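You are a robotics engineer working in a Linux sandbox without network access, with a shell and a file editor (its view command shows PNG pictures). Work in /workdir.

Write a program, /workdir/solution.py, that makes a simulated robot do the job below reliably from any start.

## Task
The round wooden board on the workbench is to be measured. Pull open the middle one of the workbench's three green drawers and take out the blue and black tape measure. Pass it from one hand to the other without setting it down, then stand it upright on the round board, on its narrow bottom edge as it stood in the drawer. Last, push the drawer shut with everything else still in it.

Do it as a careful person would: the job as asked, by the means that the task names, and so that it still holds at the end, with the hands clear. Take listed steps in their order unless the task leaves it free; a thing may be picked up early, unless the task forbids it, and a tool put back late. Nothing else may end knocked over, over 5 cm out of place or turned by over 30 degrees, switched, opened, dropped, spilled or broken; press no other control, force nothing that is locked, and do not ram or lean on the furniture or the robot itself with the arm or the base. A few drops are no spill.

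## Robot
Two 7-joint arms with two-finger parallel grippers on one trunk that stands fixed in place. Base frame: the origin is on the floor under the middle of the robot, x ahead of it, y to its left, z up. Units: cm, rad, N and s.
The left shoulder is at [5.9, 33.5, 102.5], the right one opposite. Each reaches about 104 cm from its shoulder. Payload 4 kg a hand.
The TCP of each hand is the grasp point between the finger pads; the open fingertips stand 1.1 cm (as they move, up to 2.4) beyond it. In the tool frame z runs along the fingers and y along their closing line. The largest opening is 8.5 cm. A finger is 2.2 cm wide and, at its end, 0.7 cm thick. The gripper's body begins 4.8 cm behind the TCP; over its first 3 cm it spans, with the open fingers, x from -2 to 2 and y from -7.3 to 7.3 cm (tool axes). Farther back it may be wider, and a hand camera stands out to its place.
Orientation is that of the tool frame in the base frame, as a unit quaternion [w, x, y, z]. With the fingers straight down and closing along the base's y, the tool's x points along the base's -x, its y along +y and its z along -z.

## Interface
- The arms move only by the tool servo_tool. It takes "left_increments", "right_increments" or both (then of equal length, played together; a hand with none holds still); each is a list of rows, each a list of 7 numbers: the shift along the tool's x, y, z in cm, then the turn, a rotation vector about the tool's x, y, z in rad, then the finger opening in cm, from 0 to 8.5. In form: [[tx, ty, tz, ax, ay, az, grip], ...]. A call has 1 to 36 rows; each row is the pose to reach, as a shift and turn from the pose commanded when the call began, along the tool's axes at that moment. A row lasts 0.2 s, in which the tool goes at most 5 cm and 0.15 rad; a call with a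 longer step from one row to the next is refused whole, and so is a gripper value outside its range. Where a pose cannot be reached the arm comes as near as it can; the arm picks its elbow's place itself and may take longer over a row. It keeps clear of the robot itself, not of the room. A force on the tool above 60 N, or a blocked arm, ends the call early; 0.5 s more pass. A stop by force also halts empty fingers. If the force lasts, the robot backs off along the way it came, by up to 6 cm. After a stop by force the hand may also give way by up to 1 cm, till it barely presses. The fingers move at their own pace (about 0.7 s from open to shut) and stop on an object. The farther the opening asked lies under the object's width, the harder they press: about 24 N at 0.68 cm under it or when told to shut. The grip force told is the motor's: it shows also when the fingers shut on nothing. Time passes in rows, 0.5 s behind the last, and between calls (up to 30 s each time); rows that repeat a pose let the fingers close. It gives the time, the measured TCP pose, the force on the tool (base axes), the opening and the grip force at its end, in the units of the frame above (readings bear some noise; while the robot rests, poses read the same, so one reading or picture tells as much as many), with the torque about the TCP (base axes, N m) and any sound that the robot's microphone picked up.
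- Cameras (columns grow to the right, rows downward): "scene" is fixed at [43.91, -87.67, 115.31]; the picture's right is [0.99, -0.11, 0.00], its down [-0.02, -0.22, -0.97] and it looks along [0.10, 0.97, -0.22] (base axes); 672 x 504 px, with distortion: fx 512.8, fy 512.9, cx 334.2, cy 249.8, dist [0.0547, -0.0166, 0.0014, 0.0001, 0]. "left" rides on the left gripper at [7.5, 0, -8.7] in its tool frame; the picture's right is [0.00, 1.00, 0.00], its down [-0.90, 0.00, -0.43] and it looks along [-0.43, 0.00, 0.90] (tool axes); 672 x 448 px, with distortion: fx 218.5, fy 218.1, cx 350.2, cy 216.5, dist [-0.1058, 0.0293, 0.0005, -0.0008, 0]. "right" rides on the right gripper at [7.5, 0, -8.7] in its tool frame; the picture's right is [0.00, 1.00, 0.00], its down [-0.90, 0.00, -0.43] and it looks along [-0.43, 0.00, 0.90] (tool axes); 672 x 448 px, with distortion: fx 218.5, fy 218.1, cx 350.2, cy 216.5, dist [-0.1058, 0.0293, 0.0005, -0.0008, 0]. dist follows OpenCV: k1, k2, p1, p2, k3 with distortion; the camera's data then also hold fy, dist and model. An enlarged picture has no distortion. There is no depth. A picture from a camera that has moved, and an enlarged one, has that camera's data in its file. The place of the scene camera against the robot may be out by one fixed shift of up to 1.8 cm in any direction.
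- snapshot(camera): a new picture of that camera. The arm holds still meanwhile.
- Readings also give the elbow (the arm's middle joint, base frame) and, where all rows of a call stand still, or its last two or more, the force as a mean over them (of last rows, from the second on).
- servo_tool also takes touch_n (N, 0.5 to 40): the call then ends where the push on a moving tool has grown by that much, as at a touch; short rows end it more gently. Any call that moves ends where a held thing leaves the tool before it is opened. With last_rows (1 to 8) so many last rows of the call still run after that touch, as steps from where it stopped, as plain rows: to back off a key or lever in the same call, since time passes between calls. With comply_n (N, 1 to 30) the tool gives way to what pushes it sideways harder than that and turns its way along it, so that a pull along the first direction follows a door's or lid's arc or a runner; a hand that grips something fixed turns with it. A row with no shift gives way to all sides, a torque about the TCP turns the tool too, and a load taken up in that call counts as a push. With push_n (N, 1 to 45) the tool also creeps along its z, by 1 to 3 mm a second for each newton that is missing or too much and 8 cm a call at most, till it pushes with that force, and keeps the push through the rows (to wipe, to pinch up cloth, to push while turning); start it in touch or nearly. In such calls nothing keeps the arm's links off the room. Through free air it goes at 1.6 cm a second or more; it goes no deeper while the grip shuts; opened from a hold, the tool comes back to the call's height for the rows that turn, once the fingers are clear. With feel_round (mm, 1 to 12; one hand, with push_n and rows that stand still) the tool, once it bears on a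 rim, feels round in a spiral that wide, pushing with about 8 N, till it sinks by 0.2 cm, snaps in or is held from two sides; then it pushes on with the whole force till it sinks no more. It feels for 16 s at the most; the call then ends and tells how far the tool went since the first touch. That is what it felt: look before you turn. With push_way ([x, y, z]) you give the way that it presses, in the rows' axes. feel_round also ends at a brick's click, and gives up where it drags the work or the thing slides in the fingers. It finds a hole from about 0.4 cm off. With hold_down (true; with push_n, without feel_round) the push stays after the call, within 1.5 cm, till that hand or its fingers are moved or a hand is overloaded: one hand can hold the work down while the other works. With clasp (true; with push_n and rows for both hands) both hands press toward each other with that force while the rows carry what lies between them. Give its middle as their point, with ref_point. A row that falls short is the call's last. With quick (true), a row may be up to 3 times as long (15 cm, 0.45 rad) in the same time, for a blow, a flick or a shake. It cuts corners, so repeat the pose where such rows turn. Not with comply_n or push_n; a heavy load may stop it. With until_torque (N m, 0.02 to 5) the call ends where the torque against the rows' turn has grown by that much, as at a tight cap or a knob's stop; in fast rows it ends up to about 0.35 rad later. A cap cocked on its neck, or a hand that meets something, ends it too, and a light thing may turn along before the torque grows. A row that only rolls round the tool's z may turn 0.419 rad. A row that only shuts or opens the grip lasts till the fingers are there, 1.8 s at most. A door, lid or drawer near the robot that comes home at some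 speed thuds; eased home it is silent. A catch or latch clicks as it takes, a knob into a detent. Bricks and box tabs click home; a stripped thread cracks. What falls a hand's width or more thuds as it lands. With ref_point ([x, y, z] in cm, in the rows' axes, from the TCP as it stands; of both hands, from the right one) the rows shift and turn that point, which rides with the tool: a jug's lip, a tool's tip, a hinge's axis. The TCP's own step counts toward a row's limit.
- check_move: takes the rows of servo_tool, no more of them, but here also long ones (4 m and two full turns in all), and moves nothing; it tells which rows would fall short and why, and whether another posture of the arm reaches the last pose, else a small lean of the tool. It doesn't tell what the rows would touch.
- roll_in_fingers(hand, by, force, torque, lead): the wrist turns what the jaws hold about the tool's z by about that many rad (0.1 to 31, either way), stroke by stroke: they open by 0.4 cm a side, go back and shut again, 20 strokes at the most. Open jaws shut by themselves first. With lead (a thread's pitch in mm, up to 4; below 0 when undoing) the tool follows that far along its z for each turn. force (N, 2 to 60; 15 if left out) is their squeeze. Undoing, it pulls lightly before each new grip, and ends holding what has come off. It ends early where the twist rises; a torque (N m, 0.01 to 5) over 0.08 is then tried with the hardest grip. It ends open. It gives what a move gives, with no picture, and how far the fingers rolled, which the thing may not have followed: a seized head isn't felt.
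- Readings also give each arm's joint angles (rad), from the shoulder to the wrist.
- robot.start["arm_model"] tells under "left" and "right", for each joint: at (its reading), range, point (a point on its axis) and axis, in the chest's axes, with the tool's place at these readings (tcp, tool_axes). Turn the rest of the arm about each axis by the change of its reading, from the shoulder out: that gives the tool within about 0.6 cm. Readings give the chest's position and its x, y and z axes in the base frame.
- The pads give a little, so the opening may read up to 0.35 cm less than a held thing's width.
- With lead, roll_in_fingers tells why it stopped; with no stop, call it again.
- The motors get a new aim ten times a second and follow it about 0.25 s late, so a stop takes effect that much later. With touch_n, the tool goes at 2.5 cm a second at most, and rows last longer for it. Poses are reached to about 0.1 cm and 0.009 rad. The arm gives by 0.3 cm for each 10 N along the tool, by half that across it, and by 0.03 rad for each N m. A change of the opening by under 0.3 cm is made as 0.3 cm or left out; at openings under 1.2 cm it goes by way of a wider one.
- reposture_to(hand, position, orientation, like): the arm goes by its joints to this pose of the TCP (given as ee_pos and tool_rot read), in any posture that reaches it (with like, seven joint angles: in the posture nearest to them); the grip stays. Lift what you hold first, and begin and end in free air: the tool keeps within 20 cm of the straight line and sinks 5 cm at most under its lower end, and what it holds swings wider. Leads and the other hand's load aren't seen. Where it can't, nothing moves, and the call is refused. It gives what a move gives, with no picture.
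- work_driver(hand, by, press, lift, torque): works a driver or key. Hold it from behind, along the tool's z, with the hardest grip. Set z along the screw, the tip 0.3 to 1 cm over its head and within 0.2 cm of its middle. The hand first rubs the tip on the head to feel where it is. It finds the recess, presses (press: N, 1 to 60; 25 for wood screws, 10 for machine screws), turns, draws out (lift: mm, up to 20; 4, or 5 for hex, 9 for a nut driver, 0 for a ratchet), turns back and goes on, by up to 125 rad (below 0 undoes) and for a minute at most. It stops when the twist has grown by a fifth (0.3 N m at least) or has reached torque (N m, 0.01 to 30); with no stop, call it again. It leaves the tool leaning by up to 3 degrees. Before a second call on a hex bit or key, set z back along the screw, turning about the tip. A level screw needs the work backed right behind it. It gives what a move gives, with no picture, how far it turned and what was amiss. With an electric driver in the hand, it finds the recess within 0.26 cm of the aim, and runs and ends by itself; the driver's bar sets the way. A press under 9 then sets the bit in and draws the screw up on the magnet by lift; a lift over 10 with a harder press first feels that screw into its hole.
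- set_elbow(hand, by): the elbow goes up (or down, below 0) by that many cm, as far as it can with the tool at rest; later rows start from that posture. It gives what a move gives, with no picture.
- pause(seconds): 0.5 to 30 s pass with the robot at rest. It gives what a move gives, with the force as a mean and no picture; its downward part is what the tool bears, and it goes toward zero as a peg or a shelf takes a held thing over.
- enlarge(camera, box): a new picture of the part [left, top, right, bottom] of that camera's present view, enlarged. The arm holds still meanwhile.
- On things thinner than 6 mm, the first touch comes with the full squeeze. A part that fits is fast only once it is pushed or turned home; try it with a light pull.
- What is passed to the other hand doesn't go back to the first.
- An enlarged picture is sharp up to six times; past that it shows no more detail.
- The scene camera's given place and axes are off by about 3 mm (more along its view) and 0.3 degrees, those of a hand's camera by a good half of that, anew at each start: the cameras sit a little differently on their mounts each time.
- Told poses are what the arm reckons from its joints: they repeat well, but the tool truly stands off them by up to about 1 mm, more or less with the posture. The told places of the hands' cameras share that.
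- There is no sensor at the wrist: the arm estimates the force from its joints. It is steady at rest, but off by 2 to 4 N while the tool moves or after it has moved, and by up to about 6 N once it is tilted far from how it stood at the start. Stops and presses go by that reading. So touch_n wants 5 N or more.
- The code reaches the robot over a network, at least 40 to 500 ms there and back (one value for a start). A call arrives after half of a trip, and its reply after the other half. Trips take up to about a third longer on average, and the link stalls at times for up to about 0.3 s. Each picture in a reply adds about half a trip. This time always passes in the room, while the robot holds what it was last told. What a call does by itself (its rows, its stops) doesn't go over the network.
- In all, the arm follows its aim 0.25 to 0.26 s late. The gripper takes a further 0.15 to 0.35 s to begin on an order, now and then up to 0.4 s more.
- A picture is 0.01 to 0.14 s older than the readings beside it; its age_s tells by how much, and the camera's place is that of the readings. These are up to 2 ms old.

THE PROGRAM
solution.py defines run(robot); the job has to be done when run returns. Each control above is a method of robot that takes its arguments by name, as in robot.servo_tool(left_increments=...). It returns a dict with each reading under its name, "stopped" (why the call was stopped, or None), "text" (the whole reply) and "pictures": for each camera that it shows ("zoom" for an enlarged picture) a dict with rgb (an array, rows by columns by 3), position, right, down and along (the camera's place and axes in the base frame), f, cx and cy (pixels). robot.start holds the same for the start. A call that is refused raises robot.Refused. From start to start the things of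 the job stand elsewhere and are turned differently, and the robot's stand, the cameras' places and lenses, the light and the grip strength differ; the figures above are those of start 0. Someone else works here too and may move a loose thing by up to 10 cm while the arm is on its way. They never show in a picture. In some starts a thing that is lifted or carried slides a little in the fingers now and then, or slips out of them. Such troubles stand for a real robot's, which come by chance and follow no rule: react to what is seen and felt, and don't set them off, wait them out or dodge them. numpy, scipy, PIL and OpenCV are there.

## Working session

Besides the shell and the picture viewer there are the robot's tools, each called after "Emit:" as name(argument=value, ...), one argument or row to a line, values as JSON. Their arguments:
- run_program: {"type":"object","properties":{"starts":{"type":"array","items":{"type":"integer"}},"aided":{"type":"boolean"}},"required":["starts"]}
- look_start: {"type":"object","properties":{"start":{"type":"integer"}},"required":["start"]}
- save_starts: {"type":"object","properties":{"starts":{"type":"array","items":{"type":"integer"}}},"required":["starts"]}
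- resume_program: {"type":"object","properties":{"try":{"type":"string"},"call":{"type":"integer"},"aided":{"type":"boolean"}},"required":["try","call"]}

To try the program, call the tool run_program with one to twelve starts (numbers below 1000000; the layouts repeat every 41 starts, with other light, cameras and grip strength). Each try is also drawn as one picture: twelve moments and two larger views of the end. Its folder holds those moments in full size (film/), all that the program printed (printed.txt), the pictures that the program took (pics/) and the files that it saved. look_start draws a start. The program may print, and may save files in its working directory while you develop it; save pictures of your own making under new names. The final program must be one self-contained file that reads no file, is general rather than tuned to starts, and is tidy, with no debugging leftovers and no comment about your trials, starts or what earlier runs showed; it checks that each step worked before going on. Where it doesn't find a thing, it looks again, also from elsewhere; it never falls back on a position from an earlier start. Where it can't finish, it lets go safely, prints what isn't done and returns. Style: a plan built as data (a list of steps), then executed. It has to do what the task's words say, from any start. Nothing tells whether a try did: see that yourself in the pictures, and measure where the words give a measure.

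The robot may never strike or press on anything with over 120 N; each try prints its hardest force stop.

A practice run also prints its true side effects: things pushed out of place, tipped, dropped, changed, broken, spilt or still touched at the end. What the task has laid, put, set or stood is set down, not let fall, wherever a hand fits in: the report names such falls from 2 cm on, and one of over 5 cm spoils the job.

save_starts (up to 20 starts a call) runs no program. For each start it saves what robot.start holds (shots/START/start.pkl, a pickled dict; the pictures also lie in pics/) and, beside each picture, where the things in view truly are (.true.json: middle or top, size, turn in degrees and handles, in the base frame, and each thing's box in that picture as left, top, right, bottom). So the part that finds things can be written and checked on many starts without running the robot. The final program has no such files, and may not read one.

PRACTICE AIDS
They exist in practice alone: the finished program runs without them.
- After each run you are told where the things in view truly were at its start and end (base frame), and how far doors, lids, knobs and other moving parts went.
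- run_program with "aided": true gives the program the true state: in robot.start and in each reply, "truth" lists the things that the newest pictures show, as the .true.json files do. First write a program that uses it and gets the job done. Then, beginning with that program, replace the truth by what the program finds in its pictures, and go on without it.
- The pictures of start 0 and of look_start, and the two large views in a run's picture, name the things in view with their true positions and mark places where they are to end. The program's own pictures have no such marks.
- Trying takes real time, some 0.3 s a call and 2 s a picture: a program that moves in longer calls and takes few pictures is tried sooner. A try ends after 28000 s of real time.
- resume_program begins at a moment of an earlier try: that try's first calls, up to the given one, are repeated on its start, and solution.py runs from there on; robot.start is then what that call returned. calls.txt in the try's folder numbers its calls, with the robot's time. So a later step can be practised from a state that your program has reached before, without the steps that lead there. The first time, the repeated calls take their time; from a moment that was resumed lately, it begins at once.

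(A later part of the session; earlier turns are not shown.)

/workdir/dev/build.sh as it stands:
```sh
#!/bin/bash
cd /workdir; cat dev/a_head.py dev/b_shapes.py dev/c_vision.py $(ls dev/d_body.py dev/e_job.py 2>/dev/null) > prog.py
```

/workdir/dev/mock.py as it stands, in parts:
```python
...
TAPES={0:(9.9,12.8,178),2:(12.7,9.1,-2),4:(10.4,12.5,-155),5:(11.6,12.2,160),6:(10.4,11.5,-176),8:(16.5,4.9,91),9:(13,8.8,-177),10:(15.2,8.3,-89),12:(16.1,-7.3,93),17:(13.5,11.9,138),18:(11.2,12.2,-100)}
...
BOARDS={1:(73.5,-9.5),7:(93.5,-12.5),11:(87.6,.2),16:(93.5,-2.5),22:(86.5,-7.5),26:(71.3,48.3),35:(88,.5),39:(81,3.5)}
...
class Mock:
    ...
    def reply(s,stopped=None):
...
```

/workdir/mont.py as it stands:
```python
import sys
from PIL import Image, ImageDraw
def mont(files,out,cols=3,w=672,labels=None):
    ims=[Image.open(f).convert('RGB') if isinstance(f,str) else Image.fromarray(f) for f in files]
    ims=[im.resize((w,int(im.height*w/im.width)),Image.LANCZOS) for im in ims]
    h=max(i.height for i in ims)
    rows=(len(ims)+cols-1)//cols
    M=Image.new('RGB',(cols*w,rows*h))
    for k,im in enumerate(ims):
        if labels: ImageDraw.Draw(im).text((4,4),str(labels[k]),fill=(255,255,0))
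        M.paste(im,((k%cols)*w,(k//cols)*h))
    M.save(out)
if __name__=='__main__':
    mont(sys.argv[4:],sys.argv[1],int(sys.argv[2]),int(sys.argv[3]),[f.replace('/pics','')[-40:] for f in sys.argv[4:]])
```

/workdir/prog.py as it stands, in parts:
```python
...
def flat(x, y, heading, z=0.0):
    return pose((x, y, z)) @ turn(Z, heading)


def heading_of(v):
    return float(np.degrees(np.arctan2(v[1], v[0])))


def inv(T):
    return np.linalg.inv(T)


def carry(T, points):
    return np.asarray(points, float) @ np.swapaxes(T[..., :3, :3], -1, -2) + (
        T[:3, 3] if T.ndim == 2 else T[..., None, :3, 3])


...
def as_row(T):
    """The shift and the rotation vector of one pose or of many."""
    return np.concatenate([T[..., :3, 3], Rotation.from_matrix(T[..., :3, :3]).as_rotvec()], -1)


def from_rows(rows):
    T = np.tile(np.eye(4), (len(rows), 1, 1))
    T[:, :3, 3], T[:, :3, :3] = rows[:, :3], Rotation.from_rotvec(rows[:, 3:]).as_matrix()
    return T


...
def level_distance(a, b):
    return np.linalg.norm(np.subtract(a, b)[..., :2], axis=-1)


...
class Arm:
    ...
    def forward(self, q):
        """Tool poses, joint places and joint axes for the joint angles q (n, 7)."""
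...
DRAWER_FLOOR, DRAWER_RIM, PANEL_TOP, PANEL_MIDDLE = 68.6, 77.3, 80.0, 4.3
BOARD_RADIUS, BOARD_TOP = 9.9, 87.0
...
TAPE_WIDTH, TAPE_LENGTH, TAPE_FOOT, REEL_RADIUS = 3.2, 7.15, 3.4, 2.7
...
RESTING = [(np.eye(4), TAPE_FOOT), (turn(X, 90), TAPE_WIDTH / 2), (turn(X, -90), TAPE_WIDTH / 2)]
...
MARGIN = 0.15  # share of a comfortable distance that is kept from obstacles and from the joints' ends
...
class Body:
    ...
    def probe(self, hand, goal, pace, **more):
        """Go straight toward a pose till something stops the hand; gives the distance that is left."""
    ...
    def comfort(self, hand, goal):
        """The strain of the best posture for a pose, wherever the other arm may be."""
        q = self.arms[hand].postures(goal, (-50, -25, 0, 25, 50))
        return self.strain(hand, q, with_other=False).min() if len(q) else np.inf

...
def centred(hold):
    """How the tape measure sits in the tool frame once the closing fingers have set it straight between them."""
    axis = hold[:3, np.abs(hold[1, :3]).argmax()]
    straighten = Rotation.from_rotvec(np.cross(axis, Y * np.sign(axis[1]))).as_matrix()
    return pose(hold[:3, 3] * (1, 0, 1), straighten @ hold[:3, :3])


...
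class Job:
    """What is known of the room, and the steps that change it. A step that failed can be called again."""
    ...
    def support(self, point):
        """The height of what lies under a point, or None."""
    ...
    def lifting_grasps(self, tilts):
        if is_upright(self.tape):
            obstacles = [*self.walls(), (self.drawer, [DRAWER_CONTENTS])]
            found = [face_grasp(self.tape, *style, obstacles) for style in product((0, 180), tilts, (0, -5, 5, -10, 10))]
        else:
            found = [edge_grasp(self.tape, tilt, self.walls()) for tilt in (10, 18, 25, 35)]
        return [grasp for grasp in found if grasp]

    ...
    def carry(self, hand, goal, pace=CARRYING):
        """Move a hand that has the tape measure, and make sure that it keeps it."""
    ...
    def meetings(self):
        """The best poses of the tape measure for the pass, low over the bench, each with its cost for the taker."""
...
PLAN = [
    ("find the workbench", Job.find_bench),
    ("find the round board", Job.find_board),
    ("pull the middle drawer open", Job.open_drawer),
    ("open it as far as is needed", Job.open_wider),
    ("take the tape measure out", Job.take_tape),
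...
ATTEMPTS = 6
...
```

```bash
cd /workdir; cat dev/mock.py dev/trailer.py dev/inject.py dev/off.py; ls runs | tail -20; ls runs/018_start6 runs/018_start6/pics | head -80
```

```text
# kinematic stand-in for the robot: checks the planning over layouts without the simulator
import sys,pickle,json,os,time,traceback
sys.path.insert(0,'/workdir')
import prog; prog._say=lambda *a:0
from prog import *
np.set_printoptions(precision=2,suppress=True,linewidth=200)
TAPES={0:(9.9,12.8,178),2:(12.7,9.1,-2),4:(10.4,12.5,-155),5:(11.6,12.2,160),6:(10.4,11.5,-176),8:(16.5,4.9,91),9:(13,8.8,-177),10:(15.2,8.3,-89),12:(16.1,-7.3,93),17:(13.5,11.9,138),18:(11.2,12.2,-100)}
if os.path.exists('/workdir/dev/tapes.json'): TAPES.update({int(k):v for k,v in json.load(open('/workdir/dev/tapes.json')).items()})
BOARDS={1:(73.5,-9.5),7:(93.5,-12.5),11:(87.6,.2),16:(93.5,-2.5),22:(86.5,-7.5),26:(71.3,48.3),35:(88,.5),39:(81,3.5)}
for i in range(41):
    f=f'/workdir/shots/{i}/pics/000_scene.true.json'
    if os.path.exists(f): BOARDS[i]=[t for t in json.load(open(f))['things'] if 'board' in t['name']][0]['centre'][:2]
    BOARDS[i]=np.array([*BOARDS[i],87.])
class Mock:
    class Refused(Exception): pass
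    def __init__(s,i):
        s.start=pickle.load(open(f'/workdir/shots/{i}/start.pkl','rb')); s.arm={h:Arm(s.start,h) for h in HANDS}
        s.q={h:np.array([s.start[h+'_joint angles']]) for h in HANDS}; s.w={h:8.5 for h in HANDS}; s.t=0; s.n=0; s.job=None; s.log=[]; s.hist=[]
    def reply(s,stopped=None):
        s.n+=1
        if s.n>300: raise RuntimeError('budget')
        r={'stopped':stopped,'t':s.t}
        for h in HANDS:
            T=s.arm[h].forward(s.q[h])[0][0]; r[h+'_ee_pos']=T[:3,3]; r[h+'_tool_rot']=np.roll(Rotation.from_matrix(T[:3,:3]).as_quat(),1)
            r[h+'_joint angles']=s.q[h][0]; r[h+'_gripper_width']=s.w[h]; r[h+'_force']=[0,0,0]
        s.hist.append({h:s.q[h].copy() for h in HANDS})
        return r
    def servo_tool(s,left_increments=None,right_increments=None,touch_n=None):
        h='left' if left_increments else 'right'; rows=np.array(left_increments or right_increments); assert len(rows)<=36
        T0=s.arm[h].forward(s.q[h])[0][0]; s.t+=.5; st=None
        if touch_n in (6,14): rows=rows[:int(len(rows)*.6)]; st='force'
        for row in rows:
            q,miss=s.arm[h].approach(s.q[h],T0@from_rows(row[None,:6]),3); s.t+=.2
            if miss[0]>5e-3 or s.arm[h].slack(q)[0]<0: s.log.append(f'short {h} {q[0]}'); break
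            s.q[h]=q
        g=rows[-1,6]; s.w[h]=g if g else (1.0 if (T0[2,3]<73.5 or 80<T0[2,3]<81) and s.w[h]<3.5 else 7.0 if s.w[h]==8.5 else 3.2 if s.w[h]>3 else s.w[h])
        return s.reply(st)
    def reposture_to(s,hand,position,orientation,like):
        s.t+=3.3*np.abs(s.q[hand]-like).max(); s.q[hand]=np.array([like]); return s.reply()
    def snapshot(s,camera):
        s.t+=.4; return {'pictures':{camera:s.start['pictures'][camera]}}
def one(i,tape,verbose=False):
    m=Mock(i); job=Job(m); m.job=job; t0=time.time(); notes=[]
    def see_tape(view,e=None):
        if job.hold is None: job.tape=job.drawer@flat(*tape,DRAWER_FLOOR+TAPE_FOOT)
        elif job.meeting is None: job.tape=job.tape if job.tape is not None else job.last_seen
        else: job.tape=flat(*job.board[:2],0,BOARD_TOP+TAPE_FOOT)
        job.last_seen=job.tape; return True
    job.see_tape=see_tape; job.see_drawer=lambda *a:True; job.see_hold=lambda *a:np.zeros(2)
    def see_board(*a):
        job.board=BOARDS[i]; return True
    job.see_board=see_board
    routes=job.body.routes; best=[]
    def logged(hand,options,*a,**k):
        r=routes(hand,options,*a,**k)
        if options: best.append(f"{hand[0]}{r[0].cost:.1f}{'s' if r[0].posture is not None else ''}" if r else hand[0]+'-')
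        return r
    job.body.routes=logged
    for name,step in PLAN:
        try:
            step(job); notes.append(step.__name__[:4]+':'+','.join(best)); best.clear()
            if step is Job.open_drawer: notes.append(f's={job.pulled():.0f}')
        except Failed as e:
            notes.append(f'FAILED {name}: {e} {best}')
            if verbose: traceback.print_exc()
            break
    print(i,tape,' '.join(notes[1:]),*m.log,f't={m.t:.0f} n={m.n} cpu={time.time()-t0:.0f}',flush=True)
    return m
if __name__=='__main__':
    keys=sorted(TAPES)
    for i in map(int,sys.argv[1:]): one(i,TAPES.get(i) or TAPES[keys[i%len(keys)]],len(sys.argv)==2)


# ================================================================ development wrapper
import pickle as _pickle
np.set_printoptions(precision=2, suppress=True, linewidth=200)
_LOG, _SHOTS, _STATE = [], [], {"truth": {}}
VERBOSE = False


def _say(*a, show=False):
    line = f"[{_STATE.get('n', 0)} {_STATE.get('t', 0):.0f}s] " + " ".join(map(str, a))
    _LOG.append(line)
    if VERBOSE or show:
        print(line)


class _Proxy:
    def __init__(s, r):
        s.r, s.start, s.Refused, s.n = r, r.start, r.Refused, 0
        s.note(r.start)

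    def note(s, reply):
        if reply.get("pictures"):
            _STATE["truth"] = {t["name"]: t for t in reply.get("truth", [])}

    def __getattr__(s, name):
        def call(**kw):
            s.n += 1
            _STATE["n"] = s.n
            if s.n > 260:
                raise RuntimeError("budget")
            try:
                reply = getattr(s.r, name)(**kw)
            except s.Refused as e:
                _say("REFUSED", name, str(e)[:150], show=True)
                raise
            _STATE["t"] = reply.get("t", _STATE.get("t", 0))
            s.note(reply)
            extra = [l for l in reply["text"].split("\n") if l and not l.startswith(("left_", "right_", "chest", "t:", "taken")) and "joints allow" not in l]
            if name in ("snapshot", "enlarge"):
                b = _STATE["job"].body
                _SHOTS.append(dict(n=s.n, cam=kw["camera"], pic={k: v for k, v in reply["pictures"][kw["camera"] if name == "snapshot" else "zoom"].items() if k != "rgb"}, truth=_STATE["truth"],
                                   readings={k: v for k, v in b.readings.items() if k not in ("pictures", "arm_model")},
                                   known={k: np.copy(v) for k, v in vars(_STATE["job"]).items() if isinstance(v, np.ndarray)}, step=_STATE.get("step")))
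            else:
                h = kw.get("hand") or ("left" if "left_increments" in kw else "right")
                _LOG.append(f"    {s.n} {name[:4]} {h[0]} p={np.array(reply[h + '_ee_pos'])} w={reply['left_gripper_width']},{reply['right_gripper_width']} G={reply[h + '_grip_force']} F={np.array(reply[h + '_force'])} q={np.array(reply[h + '_joint angles'])}")
                if extra:
                    _say(name[:4], h, " | ".join(extra)[:260], show=not ("touch_n" in kw and kw["touch_n"] in (6, 14)))
            return reply
        return call


def _true(name):
    return next((t for k, t in _STATE["truth"].items() if name in k), None)


def _tape_error(T):
    t = _true("tape")
    if t is None:
        return ""
    return f"err {(np.array(t['centre']) - T[:3, 3]) @ T[:3, :3]} yaw {(heading_of(T[:3, 0]) - t['yaw'] + 180) % 360 - 180:.0f} tilt {np.degrees(np.arccos(np.clip(T[2, 2], -1, 1))):.0f}/{t['tilt']}"


def _hook(name, report):
    plain = getattr(Job, name)

    def hooked(job, *a, **k):
        before = None if job.hold is None else job.hold.copy()
        out = _STATE["out"] = plain(job, *a, **k)
        _say(name, report(job, before, *a))
        return out
    setattr(Job, name, hooked)


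def _rel(job):
    if job.tape is None:
        return "NONE"
    T = inv(job.drawer) @ job.tape
    return f"{T[:3, 3]} {heading_of(T[:3, 0]):.0f} up={T[2, 2]:.0f} " + _tape_error(job.tape)


_hook("see_tape", lambda job, *a: _rel(job))
_hook("see_drawer", lambda job, *a: f"{_STATE['out']} s={job.pulled():.2f} " + (f"err {np.array(_true('drawer')['handles'][0][:2]) - job.drawer[:2, 3]}" if _true("drawer") else ""))
_hook("see_board", lambda job, before, view, share, *a: f"{_STATE['out']} {share} {job.board} " + (f"err {(np.array(_true('board')['centre']) - job.board)[:2]}" if _true("board") and job.board is not None else ""))
_hook("see_hold", lambda job, before, hand, *a: f"moved {as_row(inv(before) @ job.hold)[[0, 2, 4]] * (1, 1, 57.3)} " + _tape_error(job.body.pose(hand) @ job.hold) + " prior " + _tape_error(job.body.pose(hand) @ before))
_plain_init = Job.__init__


def _init(job, robot):
    _STATE["job"] = job
    _plain_init(job, robot)


Job.__init__ = _init


def _named(name, step):
    def go(job, *a):
        _STATE["step"] = name
        _say("==", name)
        return step(job, *a)
    return go


PLAN = [(name, _named(name, step), *rest) for name, step, *rest in PLAN]
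_plain_run = run


def run(robot):
    try:
        _plain_run(_Proxy(robot))
    finally:
        open("log.txt", "w").write("\n".join(_LOG) + "\n")
        _pickle.dump(_SHOTS, open("shots.pkl", "wb"))


# ---------------------------------------------------------------- injected drops (development only)
SCENES = None
_plain_carry = Job.carry


def _carry(job, hand, goal, *a):
    _plain_carry(job, hand, goal, *a)
    key = (_STATE["step"][:4])
    _STATE[key] = _STATE.get(key, 0) + 1
    scene = SCENES.get(round(job.body.robot.start["left_ee_pos"][0] * 100), [])
    for step, count, lean in scene:
        if (step, count) == (key, _STATE[key]):
            body = job.body
            tape = goal @ job.hold
            _say("INJECT", scene, "at", carry(inv(job.bench), tape[:3, 3]), show=True)
            if lean:
                sign = 1 if (tape[:3, 1] @ (body.arms[hand].shoulder - tape[:3, 3])) < 0 else -1
                body.probe(hand, tape @ turn(X, sign * lean) @ inv(job.hold), CARRYING)
            body.grip(hand, 7)
            body.probe(hand, raised(body.pose(hand), 4), CARRYING)
            body.grip(hand, 0)
            _plain_carry(job, hand, raised(goal, 4), *a)


Job.carry = _carry
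import sys,pickle,glob,os,time,json
sys.path[:0]=['/workdir','/workdir/dev']
from prog import *
import viz
from PIL import Image
np.set_printoptions(precision=2,suppress=True,linewidth=200)
_W={}
def wood(d,bench):
    if bench is None: return {}
    if d not in _W:
        _W[d]={}
        for h in HANDS:
            pic=json.load(open(f'{d}/pics/000_{h}.json')); pic['rgb']=np.array(Image.open(f'{d}/pics/000_{h}.png').convert('RGB'))
            v=View(pic,h,None); T=pose(v.place,v.axes.T)@inv(CAMERA); v.hide(carry(T,p) for p in fingers(8.5).parts+PALM.parts[:1]); _W[d][h]=bench_warmth(v,bench)
    return _W[d]
def shots(pattern):
    for d in sorted(glob.glob('/workdir/runs/'+pattern)):
        if not os.path.exists(d+'/shots.pkl'): continue
        S=pickle.load(open(d+'/shots.pkl','rb')); F=[f for f in sorted(glob.glob(d+'/pics/*.png')) if '/000_' not in f]
        for s,f in zip(S,F):
            s['file']=f; s['name']=f.split('runs/')[1].replace('/pics','')[:-4]; s['pic']['rgb']=np.array(Image.open(f).convert('RGB'))
            b=Body.__new__(Body); b.readings=s['readings']; s['body']=b; b.wood=wood(d,s['known'].get('bench')); s['view']=b.view(s['pic'],s['cam'])
            j=Job.__new__(Job); j.body=b; j.hold=j.tape=None; vars(j).update(s['known']); s['job']=j
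            s['true']=lambda n,s=s: next((t for k,t in s['truth'].items() if n in k),None)
            yield s
def sheet(ims,cols=4,w=500):
    fs=[]
    for k,im in enumerate(ims):
        fs.append(f'/tmp/v{k}.png'); cv2.imwrite(fs[-1],im[...,::-1] if im.ndim==3 else im)
    os.system(f'cd /workdir; python3 mont.py m.png {cols} {w} '+' '.join(fs))
def outline(s,T,im=None,col=(0,255,0),sc=2):
    P=carry(T,CASE); n=len(P)//2; B=carry(T,BUTTON); m=len(B)//2
    return viz.draw(s['pic'],[(P[k+o],P[(k+1)%n+o]) for o in (0,n) for k in range(n)]+[(B[k+o],B[(k+1)%m+o]) for o in (0,m) for k in range(m)],col=col,im=im,s=sc)
016_start10279
016_start10282
016_start1033
016_start1053
016_start32
016_start34
016_start38
016_start39
016_start40
016_start73
017_start38
018_start1
018_start13
018_start17
018_start2
018_start3
018_start5
018_start6
018_start9
019_start3
runs/018_start6:
calls.txt
film
film.png
log.txt
pics
printed.txt
shots.pkl
solution.py

runs/018_start6/pics:
000_left.json
000_left.png
000_right.json
000_right.png
000_scene.json
000_scene.png
002_right.json
002_right.png
020_right.json
020_right.png
026_left.json
026_left.png
040_right.json
040_right.png
041_left.json
041_left.png
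054_right.json
054_right.png
068_right.json
068_right.png
071_right.json
071_right.png
072_zoom.json
072_zoom.png
074_right.json
074_right.png
075_zoom.json
075_zoom.png
078_right.json
078_right.png
079_zoom.json
079_zoom.png
081_right.json
081_right.png
```

```bash
cd /workdir; for s in 6 13 17; do echo "--- $s"; grep -v "^    \|== " runs/018_start$s/log.txt | cut -c1-220 | tail -22; done; python3 mont.py m.png 3 600 runs/018_start6/pics/{054_right,068_right,071_right,074_right,078_right,081_right}.png
```

```text
--- 6
[2 3s] see_board True 0.5 [87.72 -3.95 87.  ] err [1.38 0.15]
[15 37s] see_drawer True s=29.46 err [ 0.34 -0.04]
[15 37s] see_tape [10.22 11.38 72.  ] -172 up=1 err [-0.51 -0.04 -0.1 ] yaw 3 tilt 0/1
[19 50s] see_tape [10.73 11.38 72.  ] -175 up=1 err [ 0.01 -0.11 -0.1 ] yaw 1 tilt 0/1
[30 73s] see_hold moved [-0.28  0.1  -0.96]  prior 
[40 94s] see_board True 0.15 [89.32 -3.15 87.  ] err [-0.22 -0.65]
[41 97s] INJECT [('stan', 2, 50)] at [28.4 -6.2 94.4]
[51 116s] see_board True 0.4 [88.12 -3.95 87.  ] 
[51 116s] see_tape NONE
[54 123s] see_board False 0.4 [88.12 -3.95 87.  ] err [0.98 0.15]
[54 123s] see_tape NONE
[57 128s] see_board False 0.4 [88.12 -3.95 87.  ] err [0.98 0.15]
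[57 128s] see_tape NONE
[60 132s] see_board False 0.4 [88.12 -3.95 87.  ] err [0.98 0.15]
[60 132s] see_tape NONE
[62 135s] see_board True 0.4 [87.72 -3.55 87.  ] 
[62 135s] see_tape [65.68 -8.72 88.4 ] -92 up=1 
--- 13
[2 4s] see_board True 0.5 [ 64.88 -77.55  87.  ] err [ 0.42 -0.05]
[16 42s] see_drawer True s=28.32 err [-0.27  0.2 ]
[16 42s] see_tape [12.44  9.24 72.  ] 132 up=1 err [ 0.14  0.11 -0.1 ] yaw 3 tilt 0/1
[19 51s] see_tape [12.18  9.34 72.  ] 129 up=1 err [-0.09 -0.02 -0.1 ] yaw 0 tilt 0/1
[27 73s] INJECT [('pass', 1, 0)] at [10. 24. 93.]
[38 95s] see_board True 0.4 [ 63.75 -75.86  87.  ] 
[38 95s] see_tape [38.02 24.93 88.4 ] -54 up=1 
--- 17
[2 3s] see_board True 0.5 [88.74 -2.77 87.  ] err [0.76 0.17]
[15 38s] see_drawer True s=29.12 err [-0.02 -0.07]
[15 38s] see_tape [13.38 11.43 72.  ] 140 up=1 err [-0.05 -0.41 -0.1 ] yaw 3 tilt 0/1
[19 52s] see_tape [13.92 11.83 72.  ] 137 up=1 err [ 0.1   0.25 -0.1 ] yaw -1 tilt 0/1
[30 77s] see_hold moved [-0.12 -0.11  0.92]  prior 
[39 98s] INJECT [('stan', 1, 50)] at [ 15.15 -19.45  94.4 ]
[49 118s] see_board True 0.4 [88.74 -2.77 87.  ] err [0.76 0.27]
[49 118s] see_tape [ 46.83 -27.78  86.6 ] 131 up=0 err [-0.06 -0.    0.21] yaw -76 tilt 90/90
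```

View /workdir/m.png

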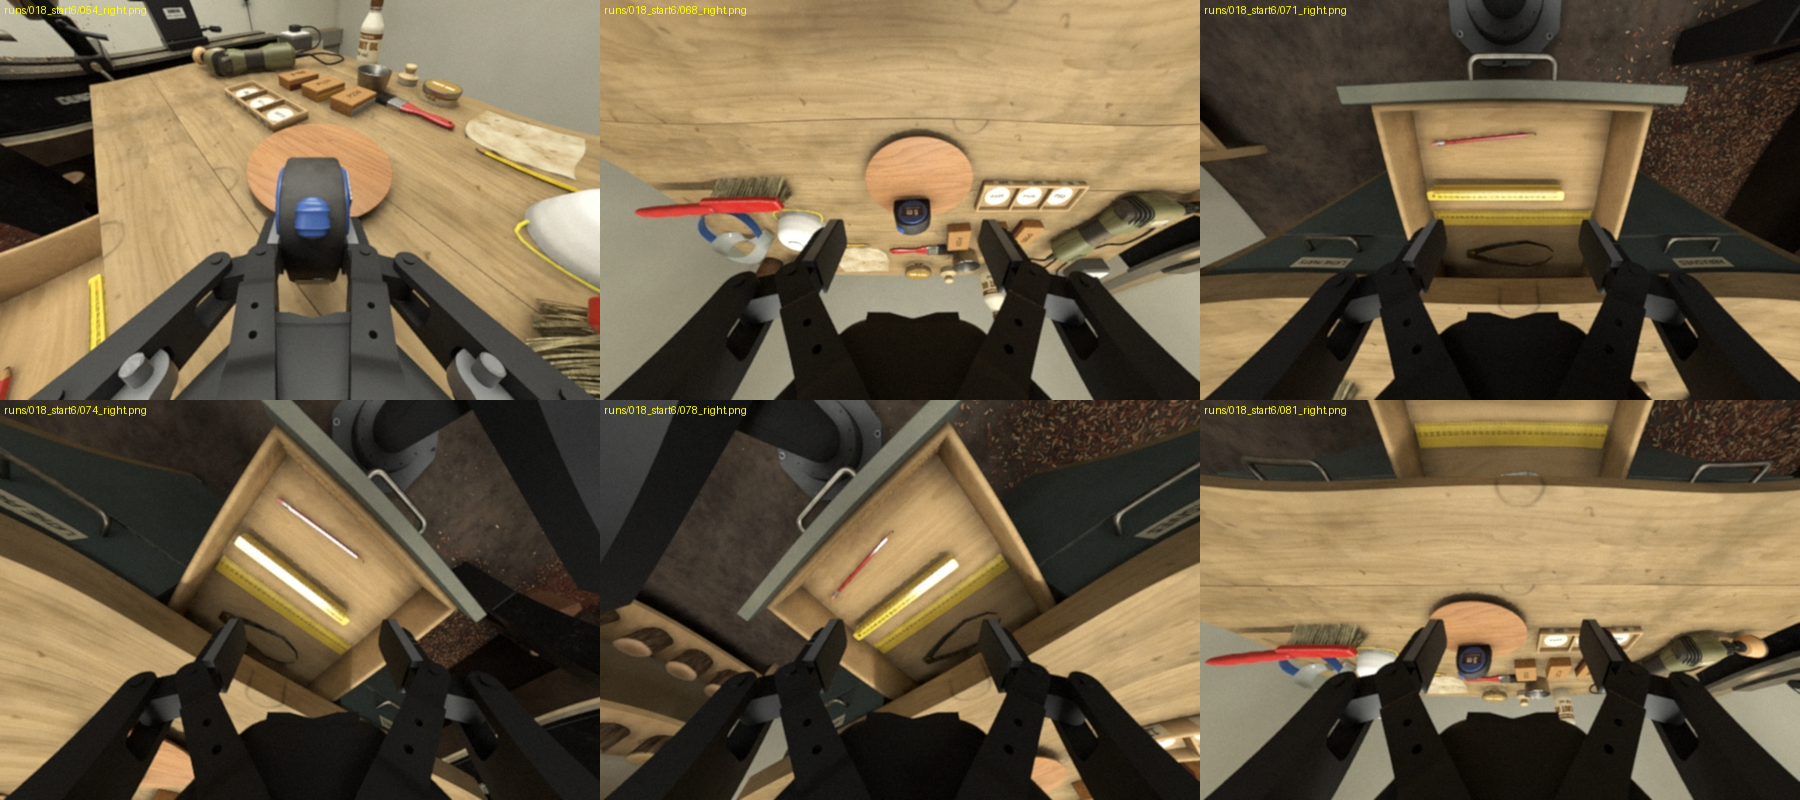

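```bash
cd /workdir; cat > dev/drop.py <<'E'
# mock with a tracked tape measure and random drops: how often is the re-pick blocked?
import sys,time,traceback
sys.path[:0]=['/workdir','/workdir/dev']
from mock import *
import prog
class World(Mock):
    def __init__(s,i):
        super().__init__(i); s.tape=None; s.held={}; s.drop=None; s.dropped=None; s.order=[]
    def tool(s,h): return s.arm[h].forward(s.q[h])[0][0]
    def now(s):
        for h,(H,w) in s.held.items(): return s.tool(h)@H
        return s.tape
    def rest(s,T,att=None,spin=0,shift=(0,0)):
        p=T[:3,3]+(*shift,0); level=s.job.support(p)
        if level is None: raise RuntimeError('lost')
        if att is None: att=0 if T[2,2]>.7 else 1 if T[2,1]>0 else 2
        A,h=RESTING[att]; v=T[:3,0] if abs(T[2,0])<.9 else T[:3,1]
        return flat(p[0],p[1],heading_of(v)+spin,level+h)@A
    def servo_tool(s,left_increments=None,right_increments=None,touch_n=None):
        h='left' if left_increments else 'right'; g=(left_increments or right_increments)[-1][6]; w0=s.w[h]
        if g>0 and h in s.held:
            T=s.now(); del s.held[h]
            if not s.held: s.tape=s.rest(T)
        r=super().servo_tool(left_increments,right_increments,touch_n)
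        if g==0 and s.now() is not None:
            H=inv(s.tool(h))@s.now()
            if h in s.held: s.w[h]=s.held[h][1]
            elif w0>1 and np.linalg.norm(H[:3,3])<6:
                w=3.2 if abs(H[1,1])>.8 else 7.1; s.held[h]=(centred(H),w); s.w[h]=w; s.order.append(h[0]+('' if w<4 else 'e'))
            elif s.w[h]!=1.0: s.w[h]=0.
            if s.drop and len(s.held)==1 and h in s.held and s.drop(s,h):
                s.drop=None; s.w[h]=0.; s.held={}
        r[h+'_gripper_width']=s.w[h]; return r
def case(i,phase,seed,verbose=False):
    rng=np.random.default_rng([i,seed]); m=World(i); job=Job(m); m.job=job; t0=time.time()
    def see_tape(view,e=None):
        if m.tape is None and not m.held: m.tape=job.drawer@flat(*TAPES[i],DRAWER_FLOOR+TAPE_FOOT)
        if not m.order: m.tape=job.drawer@flat(*TAPES[i],DRAWER_FLOOR+TAPE_FOOT)
        job.tape=m.tape.copy(); return True
    def see_board(*a): job.board=BOARDS[i]; return True
    job.see_tape=see_tape; job.see_board=see_board; job.see_drawer=lambda *a:True; job.see_hold=lambda *a:np.zeros(2)
    plain=job.carry; state={}
    def carrying(hand,goal,*a):
        key=state['step'][:4]; state[key]=state.get(key,0)+1
        if (key,state[key])==phase and m.dropped is None:
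            A=m.now(); B=goal@inv(m.tool(hand))@A
            for _ in range(50):
                share=rng.uniform(0,1); T=(A@from_rows(share*as_row(inv(A)@B)[None]))[0]; att=rng.choice([0,1,2],p=[.5,.25,.25])
                try: R=m.rest(T,att,rng.normal(0,25),rng.normal(0,2.5,2))
                except RuntimeError: continue
                x,y,z=carry(inv(job.bench),R[:3,3])
                if z>85 and x>3.5 and abs(level_distance(R[:3,3],job.board)-BOARD_RADIUS)>3.5: break
            else: return plain(hand,goal,*a)
            m.dropped=f'({x:.0f},{y:.0f},{z:.0f}) h{heading_of((inv(job.bench)@R)[:3,0]):.0f} att{att}'
            job.body.probe(hand,T@inv(A)@m.tool(hand),2); m.held={}; m.tape=R; m.w[hand]=0.; job.body.readings=m.reply(); m.order.append('X')
        return plain(hand,goal,*a)
    job.carry=carrying; fails=[]; ok=True
    for name,step in PLAN[:7]:
        job.body.least_margin=MARGIN; state['step']=name
        for _ in range(ATTEMPTS):
            try: step(job); break
            except Failed as e:
                fails.append(name[:4]+':'+type(e).__name__[0])
                if verbose: traceback.print_exc()
                if isinstance(e,Blocked): job.body.least_margin/=3
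            except RuntimeError as e: fails.append(str(e)); ok=False; break
        else: ok=False
        if not ok: break
    print(i,phase,seed,'ok' if ok else 'FAIL',m.dropped,' '.join(m.order),' '.join(fails),*m.log[:2],f'n={m.n} cpu={time.time()-t0:.0f}',flush=True)
    return m
PHASES={'p':('pass',1),'s':('stan',1),'t':('stan',2)}
if __name__=='__main__':
    for a in sys.argv[1:]:
        i,p,seed=a.split(','); case(int(i),PHASES[p],int(seed),len(sys.argv)==2)
E
bash dev/build.sh; export OMP_NUM_THREADS=1 OPENBLAS_NUM_THREADS=1; (timeout 550 python3 dev/drop.py $(for i in $(seq 0 2 40); do echo $i,p,0; done) > /tmp/d0.txt 2>&1 & timeout 550 python3 dev/drop.py $(for i in $(seq 1 2 40); do echo $i,s,0; done) > /tmp/d1.txt 2>&1; wait); cut -c1-200 /tmp/d0.txt /tmp/d1.txt
```

```text
0 ('pass', 1) 0 ok (6,9,87) h-74 att1 l X le l r pass:F n=74 cpu=13
2 ('pass', 1) 0 ok (5,10,88) h85 att0 l X l r pass:F n=58 cpu=12
4 ('pass', 1) 0 ok (10,-3,87) h138 att1 l X le l r pass:F n=77 cpu=13
6 ('pass', 1) 0 ok (9,3,88) h-123 att0 l X l r pass:F n=58 cpu=12
8 ('pass', 1) 0 ok (9,0,88) h-147 att0 l X l r pass:F n=71 cpu=13
10 ('pass', 1) 0 ok (10,-23,88) h-109 att0 r X r l pass:F n=58 cpu=11
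12 ('pass', 1) 0 ok (5,3,88) h-145 att0 l X l r pass:F n=58 cpu=12
14 ('pass', 1) 0 FAIL (8,-1,88) h93 att0 l X pass:F pass:B pass:B pass:B pass:B pass:B n=34 cpu=37
16 ('pass', 1) 0 ok (11,-0,87) h-77 att1 l X le l r pass:F n=76 cpu=13
18 ('pass', 1) 0 ok (4,19,87) h-80 att1 l X le l r pass:F n=78 cpu=13
20 ('pass', 1) 0 ok (4,1,87) h70 att2 l X le l r pass:F n=76 cpu=13
22 ('pass', 1) 0 ok (9,-2,87) h-60 att2 le l X le l r pass:F n=89 cpu=14
24 ('pass', 1) 0 ok (5,2,88) h-100 att0 l X l r pass:F n=59 cpu=12
26 ('pass', 1) 0 FAIL (6,-20,88) h-72 att0 r X pass:F pass:B pass:B pass:B pass:B pass:B n=34 cpu=40
28 ('pass', 1) 0 ok (5,2,87) h99 att2 le l X le l r pass:F n=94 cpu=14
30 ('pass', 1) 0 ok (7,4,88) h-67 att0 l X l r pass:F n=60 cpu=12
32 ('pass', 1) 0 ok (4,-2,87) h-81 att2 le l X le l r pass:F n=100 cpu=15
34 ('pass', 1) 0 ok (6,10,87) h-102 att2 le l X le r l pass:F n=104 cpu=18
36 ('pass', 1) 0 ok (7,20,87) h87 att1 le l X le l r pass:F short left [-0.33  0.83 -0.3   2.56  0.62 -1.29  0.33] n=85 cpu=13
38 ('pass', 1) 0 ok (4,6,87) h52 att1 l X le l r pass:F n=78 cpu=12
40 ('pass', 1) 0 ok (7,-1,87) h-85 att1 l X le l r pass:F n=76 cpu=13
1 ('stan', 1) 0 ok (12,-9,89) h94 att2 l r X re stan:F n=57 cpu=11
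3 ('stan', 1) 0 ok (10,-3,88) h95 att0 l r X r stan:F n=60 cpu=10
5 ('stan', 1) 0 ok (15,-4,88) h-133 att0 l r X r stan:F n=60 cpu=10
7 ('stan', 1) 0 ok (21,-8,87) h35 att2 l r X re stan:F n=60 cpu=9
9 ('stan', 1) 0 FAIL (20,-20,87) h-142 att2 l r X stan:F stan:B stan:B stan:B stan:B stan:B n=41 cpu=9
11 ('stan', 1) 0 ok (11,-3,88) h-68 att0 l r X r stan:F n=60 cpu=10
13 ('stan', 1) 0 ok (23,-10,87) h-134 att2 l r X re stan:F n=62 cpu=8
15 ('stan', 1) 0 ok (7,10,87) h-77 att1 l r X re stan:F n=58 cpu=9
17 ('stan', 1) 0 ok (12,-21,88) h-137 att0 l r X r stan:F n=58 cpu=10
19 ('stan', 1) 0 FAIL (10,-15,87) h-110 att2 l r X stan:F stan:B stan:B stan:B stan:B stan:B n=41 cpu=9
21 ('stan', 1) 0 ok (7,-0,87) h36 att1 l r X re stan:F n=60 cpu=9
23 ('stan', 1) 0 FAIL (11,-13,87) h52 att1 l r X stan:F stan:B stan:B stan:B stan:B stan:B n=40 cpu=11
25 ('stan', 1) 0 ok (6,-3,88) h-115 att0 l r X r stan:F n=59 cpu=11
27 ('stan', 1) 0 ok (20,-10,88) h163 att0 r l X l stan:F n=57 cpu=10
29 ('stan', 1) 0 ok (10,10,87) h-98 att1 l r X re stan:F n=70 cpu=9
31 ('stan', 1) 0 ok (23,-15,88) h52 att0 l r X r stan:F n=61 cpu=10
33 ('stan', 1) 0 FAIL (17,-13,87) h59 att1 l r X stan:F stan:B stan:B stan:B stan:B stan:B n=42 cpu=9
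35 ('stan', 1) 0 ok (18,-14,88) h-43 att0 r l X l stan:F n=57 cpu=9
37 ('stan', 1) 0 ok (15,-8,89) h39 att1 l r X re stan:F n=59 cpu=8
39 ('stan', 1) 0 FAIL (13,-12,87) h70 att1 l r X stan:F stan:B stan:B stan:B stan:B stan:B n=40 cpu=10
```

```bash
cd /workdir; cat > t6.py <<'E'
import sys; sys.path[:0]=['/workdir','/workdir/dev']
from drop import *
import drop
drop.ATTEMPTS=2
for a in sys.argv[1:]:
    i,p,seed=a.split(','); m=case(int(i),PHASES[p],int(seed)); job=m.job; b=job.body; b.least_margin=MARGIN/9
    print(' range',b.arms['left'].low,b.arms['left'].high,'bench',job.bench[:2,3],heading_of(job.bench[:3,0]),'tape',m.tape[:3,3],'board',job.board)
    job.tape=m.tape
    for g in HANDS:
        job.giver,job.taker=g,OTHER[g]
        G=job.lifting_grasps(GIVING_TILTS)
        print(' ',g,'dist',level_distance(m.tape[:3,3],b.arms[g].shoulder),'to board',level_distance(job.board,b.arms[g].shoulder),'meetings',[(round(c,1),carry(inv(job.bench),T[:3,3])[1].round()) for c,T in job.meetings()],'grasps',[(round(x.flaw,1),round(b.comfort(g,x.hover),1)) for x in G if np.isfinite(b.comfort(g,x.hover))])
E
python3 t6.py 14,p,0 26,p,0 13,p,1 13,p,2 13,p,3 2>&1 | cut -c1-330
```

```text
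14 ('pass', 1) 0 FAIL (8,-1,88) h93 att0 l X pass:F pass:B n=34 cpu=12
 range [-3.05 -2.2  -3.05  0.03 -3.05 -2.04 -3.05] [3.05 2.2  3.05 2.53 3.05 2.04 3.05] bench [80.42 15.12] -45.21190790627574 tape [85.07  9.09 88.4 ] board [ 92.5 -19.1  87. ]
  left dist 82.76235288496193 to board 101.2596301983513 meetings [(np.float64(6.8), np.float64(-24.0)), (np.float64(14.8), np.float64(-24.0)), (np.float64(20.9), np.float64(-12.0)), (np.float64(21.3), np.float64(0.0))] grasps []
  right dist 89.82709254926452 to board 87.70118277012763 meetings [(np.float64(4.6), np.float64(-36.0)), (np.float64(4.7), np.float64(-24.0)), (np.float64(4.8), np.float64(-12.0)), (np.float64(4.9), np.float64(-12.0)), (np.float64(5.0), np.float64(-36.0)), (np.float64(5.0), np.float64(-24.0))] grasps []
26 ('pass', 1) 0 FAIL (6,-20,88) h-72 att0 r X pass:F pass:B n=34 cpu=14
 range [-3.05 -2.2  -3.05  0.03 -3.05 -2.04 -3.05] [3.05 2.2  3.05 2.53 3.05 2.04 3.05] bench [44.66 34.55] 44.80326031694401 tape [63.03 25.21 88.4 ] board [71.3 48.3 87. ]
  left dist 57.6274298482815 to board 66.95030627104212 meetings [] grasps [(np.float64(0.2), np.float64(0.0)), (np.float64(1.5), np.float64(0.0)), (np.float64(1.5), np.float64(0.0)), (np.float64(2.7), np.float64(0.0)), (np.float64(2.7), np.float64(0.0)), (np.float64(0.2), np.float64(2.9)), (np.float64(1.5), np.float64(5.4)), (n
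  right dist 81.88072571101519 to board 104.70340904437799 meetings [(np.float64(4.4), np.float64(-36.0)), (np.float64(4.5), np.float64(-36.0)), (np.float64(4.7), np.float64(-36.0)), (np.float64(5.0), np.float64(-0.0)), (np.float64(5.1), np.float64(-24.0)), (np.float64(5.7), np.float64(-24.0))] grasps []
13 ('pass', 1) 1 FAIL (6,15,88) h-102 att0 l X pass:F pass:B n=33 cpu=12
 range [-3.05 -2.2  -3.05  0.03 -3.05 -2.04 -3.05] [3.05 2.2  3.05 2.53 3.05 2.04 3.05] bench [ 49.22 -37.8 ] -45.062179576569136 tape [ 64.   -31.84  88.4 ] board [ 65.3 -77.6  87. ]
  left dist 87.41971293235359 to board 125.98812994112933 meetings [(np.float64(5.2), np.float64(24.0)), (np.float64(5.2), np.float64(12.0)), (np.float64(6.0), np.float64(36.0)), (np.float64(6.0), np.float64(24.0)), (np.float64(16.9), np.float64(36.0))] grasps []
  right dist 58.044440811868384 to board 73.89949366697518 meetings [] grasps [(np.float64(0.2), np.float64(0.0)), (np.float64(1.5), np.float64(0.0)), (np.float64(1.5), np.float64(0.0)), (np.float64(2.7), np.float64(0.0)), (np.float64(2.7), np.float64(0.0)), (np.float64(0.2), np.float64(0.0)), (np.float64(1.5), np.float64(0.0)),
13 ('pass', 1) 2 FAIL (5,24,87) h-116 att2 l X re pass:F pass:B n=52 cpu=11
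 range [-3.05 -2.2  -3.05  0.03 -3.05 -2.04 -3.05] [3.05 2.2  3.05 2.53 3.05 2.04 3.05] bench [ 49.22 -37.8 ] -45.062179576569136 tape [ 71.96 -26.41  88.4 ] board [ 65.3 -77.6  87. ]
  left dist 89.1548468728136 to board 125.98812994112933 meetings [(np.float64(5.0), np.float64(24.0)), (np.float64(5.3), np.float64(12.0)), (np.float64(5.7), np.float64(36.0)), (np.float64(5.8), np.float64(24.0)), (np.float64(11.1), np.float64(12.0)), (np.float64(12.0), np.float64(0.0))] grasps []
  right dist 66.36247537076585 to board 73.89949366697518 meetings [] grasps [(np.float64(0.2), np.float64(0.8)), (np.float64(1.5), np.float64(5.0)), (np.float64(1.5), np.float64(0.1)), (np.float64(2.7), np.float64(0.0)), (np.float64(0.2), np.float64(0.0)), (np.float64(1.5), np.float64(0.0)), (np.float64(1.5), np.float64(0.0)), 
13 ('pass', 1) 3 FAIL (5,26,88) h-108 att0 l X pass:F pass:B n=33 cpu=12
 range [-3.05 -2.2  -3.05  0.03 -3.05 -2.04 -3.05] [3.05 2.2  3.05 2.53 3.05 2.04 3.05] bench [ 49.22 -37.8 ] -45.062179576569136 tape [ 70.61 -23.05  88.4 ] board [ 65.3 -77.6  87. ]
  left dist 85.90522409454661 to board 125.98812994112933 meetings [(np.float64(5.1), np.float64(24.0)), (np.float64(5.4), np.float64(12.0)), (np.float64(5.8), np.float64(36.0)), (np.float64(5.9), np.float64(24.0)), (np.float64(16.7), np.float64(36.0))] grasps []
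  right dist 65.46972808165341 to board 73.89949366697518 meetings [] grasps [(np.float64(0.2), np.float64(0.3)), (np.float64(1.5), np.float64(0.7)), (np.float64(1.5), np.float64(0.1)), (np.float64(2.7), np.float64(1.5)), (np.float64(2.7), np.float64(0.0)), (np.float64(0.2), np.float64(0.0)), (np.float64(1.5), np.float64(0.0)), 
```

```bash
cd /workdir; for d in runs/01[0-7]*; do if grep -q "slip\|left the\|no longer\|lost" $d/log.txt 2>/dev/null; then echo "--- $d"; grep -v "^    " $d/log.txt | grep -v "see_drawer" | cut -c1-170 | grep -A4 -B1 "slip\|left the\|no longer\|lost" | head -14; fi; done; ls -d runs/01[0-7]* | wc -l
```

```text
--- runs/015_start32
[34 94s] see_tape [16.45 11.73 72.  ] 174 up=1 
[39 106s] serv left stopped in row 6 (left hand): the held thing left the tool; the commanded pose is now the measured one
[40 107s] == take the tape measure out
[46 115s] see_board False 0.4 [82.32 -2.21 87.  ] err [0.48 0.31]
[46 115s] see_tape [16.32 11.63 72.  ] 174 up=1 err [-0.23 -0.13 -0.1 ] yaw -0 tilt 0/1
[49 122s] see_tape [16.49 11.79 72.  ] 174 up=1 
[55 137s] == pass it to the other hand
[57 142s] serv left stopped in row 13 (left hand): the held thing left the tool; the commanded pose is now the measured one
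[58 144s] == pass it to the other hand
[67 166s] see_board True 0.4 [82.32 -1.81 87.  ] 
[67 166s] see_tape [32.01 -0.3  88.4 ] 91 up=1 
[70 175s] see_tape [32.34 -0.42 88.4 ] 91 up=1 
--- runs/016_start10279
[31 83s] see_tape [16.04 12.45 72.  ] 172 up=1 
[36 96s] serv left stopped in row 7 (left hand): the held thing left the tool; the commanded pose is now the measured one
[37 98s] == take the tape measure out
[43 111s] see_board False 0.4 [88.05 -4.74 87.  ] 
[43 111s] see_tape [17.22 12.   72.  ] 180 up=1 
[46 123s] see_tape [17.27 12.2  72.  ] 178 up=1 
--- runs/016_start34
[65 154s] == stand it on the round board
[68 162s] serv right stopped in row 7 (right hand): the held thing left the tool; the commanded pose is now the measured one
[69 164s] == stand it on the round board
[73 172s] see_board True 0.4 [ 87.66 -11.38  87.  ] 
[73 172s] see_tape [42.98  4.7  88.4 ] 75 up=1 
[76 180s] see_tape [43.2   4.74 88.4 ] 72 up=1 
51
```

```bash
cd /workdir; cat solution.py | head -30; sed -n 38,52p runs/018_start3/calls.txt | cut -c1-150; grep -n "INJECT" -A8 -B3 runs/018_start3/log.txt | cut -c1-200
```

```text
def run(robot):
    for cam in ('scene','right'):
        r=robot.snapshot(camera=cam); print(r.get('t'),[(t['name'],t['centre'],t.get('yaw')) for t in r.get('truth',[]) if 'board' in t['name'] or 'tape' in t['name']])
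38 103.7 s servo_tool
39 107.9 s servo_tool
40 109.4 s servo_tool
41 113.1 s servo_tool
42 115.3 s servo_tool
43 116.5 s servo_tool
44 118.9 s servo_tool
45 119.9 s servo_tool
46 121.4 s servo_tool
47 123.0 s servo_tool
48 127.0 s reposture_to
49 130.9 s reposture_to
50 133.5 s servo_tool
51 133.7 s snapshot
52 141.7 s servo_tool
46-    39 serv l p=[ 41.73  46.61 110.32] w=8.52,3.2 G=0.0 F=[-0.7 -0.2  0.1] q=[-1.26  0.5  -1.47  1.47 -2.64 -1.61  1.06]
47-    40 serv r p=[61.29 -3.2  92.08] w=8.52,3.2 G=40.5 F=[ 0.7 -0.5  4. ] q=[ 0.15  0.84  0.12  1.43 -1.18  1.19  2.17]
48-    41 serv r p=[ 78.48 -23.42  93.8 ] w=8.52,3.2 G=40.6 F=[ 0.1  0.3 -2.5] q=[ 0.12  0.72  0.23  1.65 -1.84  0.51  2.05]
49:[41 113s] INJECT [('stan', 1, 0)] at [ 28.39 -21.    94.4 ]
50-    42 serv r p=[ 78.48 -23.49  93.78] w=8.52,7.04 G=0.1 F=[-0.9  0.2  0.7] q=[ 0.12  0.72  0.23  1.64 -1.83  0.52  2.05]
51-    43 serv r p=[ 78.52 -23.66  97.77] w=8.52,7.04 G=0.0 F=[0.5 0.  1.4] q=[ 0.12  0.66  0.24  1.61 -1.64  0.5   1.84]
52-    44 serv r p=[ 78.52 -23.65  97.78] w=8.52,0.0 G=30.1 F=[ 0.3 -0.1  1.9] q=[ 0.12  0.66  0.24  1.61 -1.64  0.5   1.85]
53-    45 serv r p=[ 78.52 -23.41  97.8 ] w=8.52,0.0 G=30.0 F=[ 1.9 -1.9  1.1] q=[ 0.12  0.66  0.24  1.61 -1.64  0.5   1.85]
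54-    46 serv r p=[ 78.52 -23.42  97.8 ] w=8.52,0.0 G=29.8 F=[ 1.7 -1.8  1.1] q=[ 0.12  0.66  0.24  1.61 -1.64  0.5   1.85]
55-[46 121s] == stand it on the round board
56-    47 serv r p=[ 78.52 -23.42  97.8 ] w=8.52,0.0 G=29.9 F=[ 1.9 -1.8  1. ] q=[ 0.12  0.66  0.24  1.61 -1.64  0.5   1.85]
57-    48 repo r p=[ 66.84 -12.2   99.66] w=8.52,0.0 G=30.1 F=[ 3.3 -0.7  1. ] q=[ 0.04  0.58 -0.09  1.45 -0.66  0.8   2.29]
```

Emit:
resume_program(
  try="018_start3",
  call=43,
  aided=true,
)

```text
start 3: the program ran to its end; ended at 118 s after 2 calls; force stops 0; side effects: cheese board was pushed out of place; tape was dropped, not set down; tape measure was let fall 6 cm into its place; picture: runs/020_start3/film.png
truly, at the start (base frame, cm): measuring drawer middle [71.9, -2.0, 71.5], slid to 0.0 (shut 0.0, open 32.0); cherry cheese board middle [90.4, -17.9, 86.0], turned 5.0 degrees
truly, at the end (base frame, cm): measuring drawer middle [49.4, -2.0, 71.5], slid to 22.54 (shut 0.0, open 32.0); tape measure middle [78.5, -25.0, 88.3], turned 32.0 degrees; cherry cheese board middle [84.1, -10.8, 86.0], turned 51.0 degrees; hand brush middle [81.5, -48.9, 88.9], turned 92.0 degrees; dust mask middle [95.0, -38.0, 88.2], turned 90.0 degrees; pencil middle [104.5, -31.0, 85.4], turned 93.0 degrees; lathe parts drawer middle [71.9, -39.2, 71.5], slid to 0.0 (shut 0.0, open 32.0); sanding disc middle [83.5, 7.8, 85.6], turned -82.0 degrees; rest clamp lever middle [58.3, 72.2, 95.0], turned to 0.0 degrees (shut 0.0, open 70.0); sanding block middle [98.2, 1.9, 86.4], turned -174.0 degrees; paint brush middle [106.5, -7.0, 85.7], turned 94.0 degrees; tool rest middle [55.4, 78.4, 103.6], turned to -0.0 degrees (shut -30.0, open 10.0); safety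 goggles middle [96.0, -56.0, 88.7], turned 100.0 degrees; cotton rag middle [115.4, -26.5, 85.1], its own corners [[124.7, -34.5, 85.1], [123.4, -18.1, 85.2], [107.1, -19.1, 85.6], [108.2, -35.3, 85.1]], 100% lying open; sanding disc middle [83.5, 15.0, 85.6], turned -91.0 degrees; disc tray middle [83.5, 15.0, 85.9], turned 90.0 degrees
truly, parts that move: measuring drawer slides from 0 (shut) to 320 (open) mm: 0 at the start, 0 to 225.4 on the way, 225.4 at the end; lathe parts drawer slides from 0 (shut) to 320 (open) mm: 0 at the start, 0 to 0 on the way, 0 at the end; rest clamp lever turns from 0 (shut) to 70 (open) degrees: 0 at the start, 0 to 0 on the way, 0 at the end; tool rest turns from -30 (shut) to 10 (open) degrees: -0 at the start, -0 to -0 on the way, -0 at the end
None [('tape measure', [78.5, -25.0, 88.3], 32.0), ('cherry cheese board', [84.1, -10.8, 86.0], 51.0)]
None [('tape measure', [78.5, -25.0, 88.3], 32.0), ('cherry cheese board', [84.1, -10.8, 86.0], 51.0)]
```

Emit:
resume_program(
  try="018_start3",
  call=42,
  aided=true,
)

```text
start 3: the program ran to its end; ended at 116 s after 2 calls; force stops 0; side effects: cheese board was pushed out of place; tape was dropped, not set down; tape measure was let fall 6 cm into its place; picture: runs/021_start3/film.png
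truly, at the start (base frame, cm): measuring drawer middle [71.9, -2.0, 71.5], slid to 0.0 (shut 0.0, open 32.0); cherry cheese board middle [90.4, -17.9, 86.0], turned 5.0 degrees
truly, at the end (base frame, cm): measuring drawer middle [49.4, -2.0, 71.5], slid to 22.54 (shut 0.0, open 32.0); tape measure middle [78.5, -25.0, 88.3], turned 32.0 degrees; cherry cheese board middle [84.1, -10.8, 86.0], turned 51.0 degrees; hand brush middle [81.5, -48.9, 88.9], turned 92.0 degrees; dust mask middle [95.0, -38.0, 88.2], turned 90.0 degrees; lathe parts drawer middle [71.9, -39.2, 71.5], slid to 0.0 (shut 0.0, open 32.0); pencil middle [104.5, -31.0, 85.4], turned 93.0 degrees; sanding disc middle [83.5, 7.8, 85.6], turned -82.0 degrees; sanding block middle [98.2, 1.9, 86.4], turned -174.0 degrees; paint brush middle [106.5, -7.0, 85.7], turned 94.0 degrees; rest clamp lever middle [58.3, 72.2, 95.0], turned to 0.0 degrees (shut 0.0, open 70.0); tool rest middle [55.4, 78.4, 103.6], turned to -0.0 degrees (shut -30.0, open 10.0); cotton rag middle [115.4, -26.5, 85.1], its own corners [[124.7, -34.5, 85.1], [123.4, -18.1, 85.2], [107.1, -19.1, 85.6], [108.2, -35.3, 85.1]], 100% lying open; safety goggles middle [96.0, -56.0, 88.7], turned 100.0 degrees; sanding disc middle [83.5, 15.0, 85.6], turned -91.0 degrees; disc tray middle [83.5, 15.0, 85.9], turned 90.0 degrees
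truly, parts that move: measuring drawer slides from 0 (shut) to 320 (open) mm: 0 at the start, 0 to 225.4 on the way, 225.4 at the end; lathe parts drawer slides from 0 (shut) to 320 (open) mm: 0 at the start, 0 to 0 on the way, 0 at the end; rest clamp lever turns from 0 (shut) to 70 (open) degrees: 0 at the start, 0 to 0 on the way, 0 at the end; tool rest turns from -30 (shut) to 10 (open) degrees: -0 at the start, -0 to -0 on the way, -0 at the end
None [('tape measure', [78.5, -25.0, 88.3], 32.0), ('cherry cheese board', [84.1, -10.8, 86.0], 51.0)]
None [('tape measure', [78.5, -25.0, 88.3], 32.0), ('cherry cheese board', [84.1, -10.8, 86.0], 51.0)]
```

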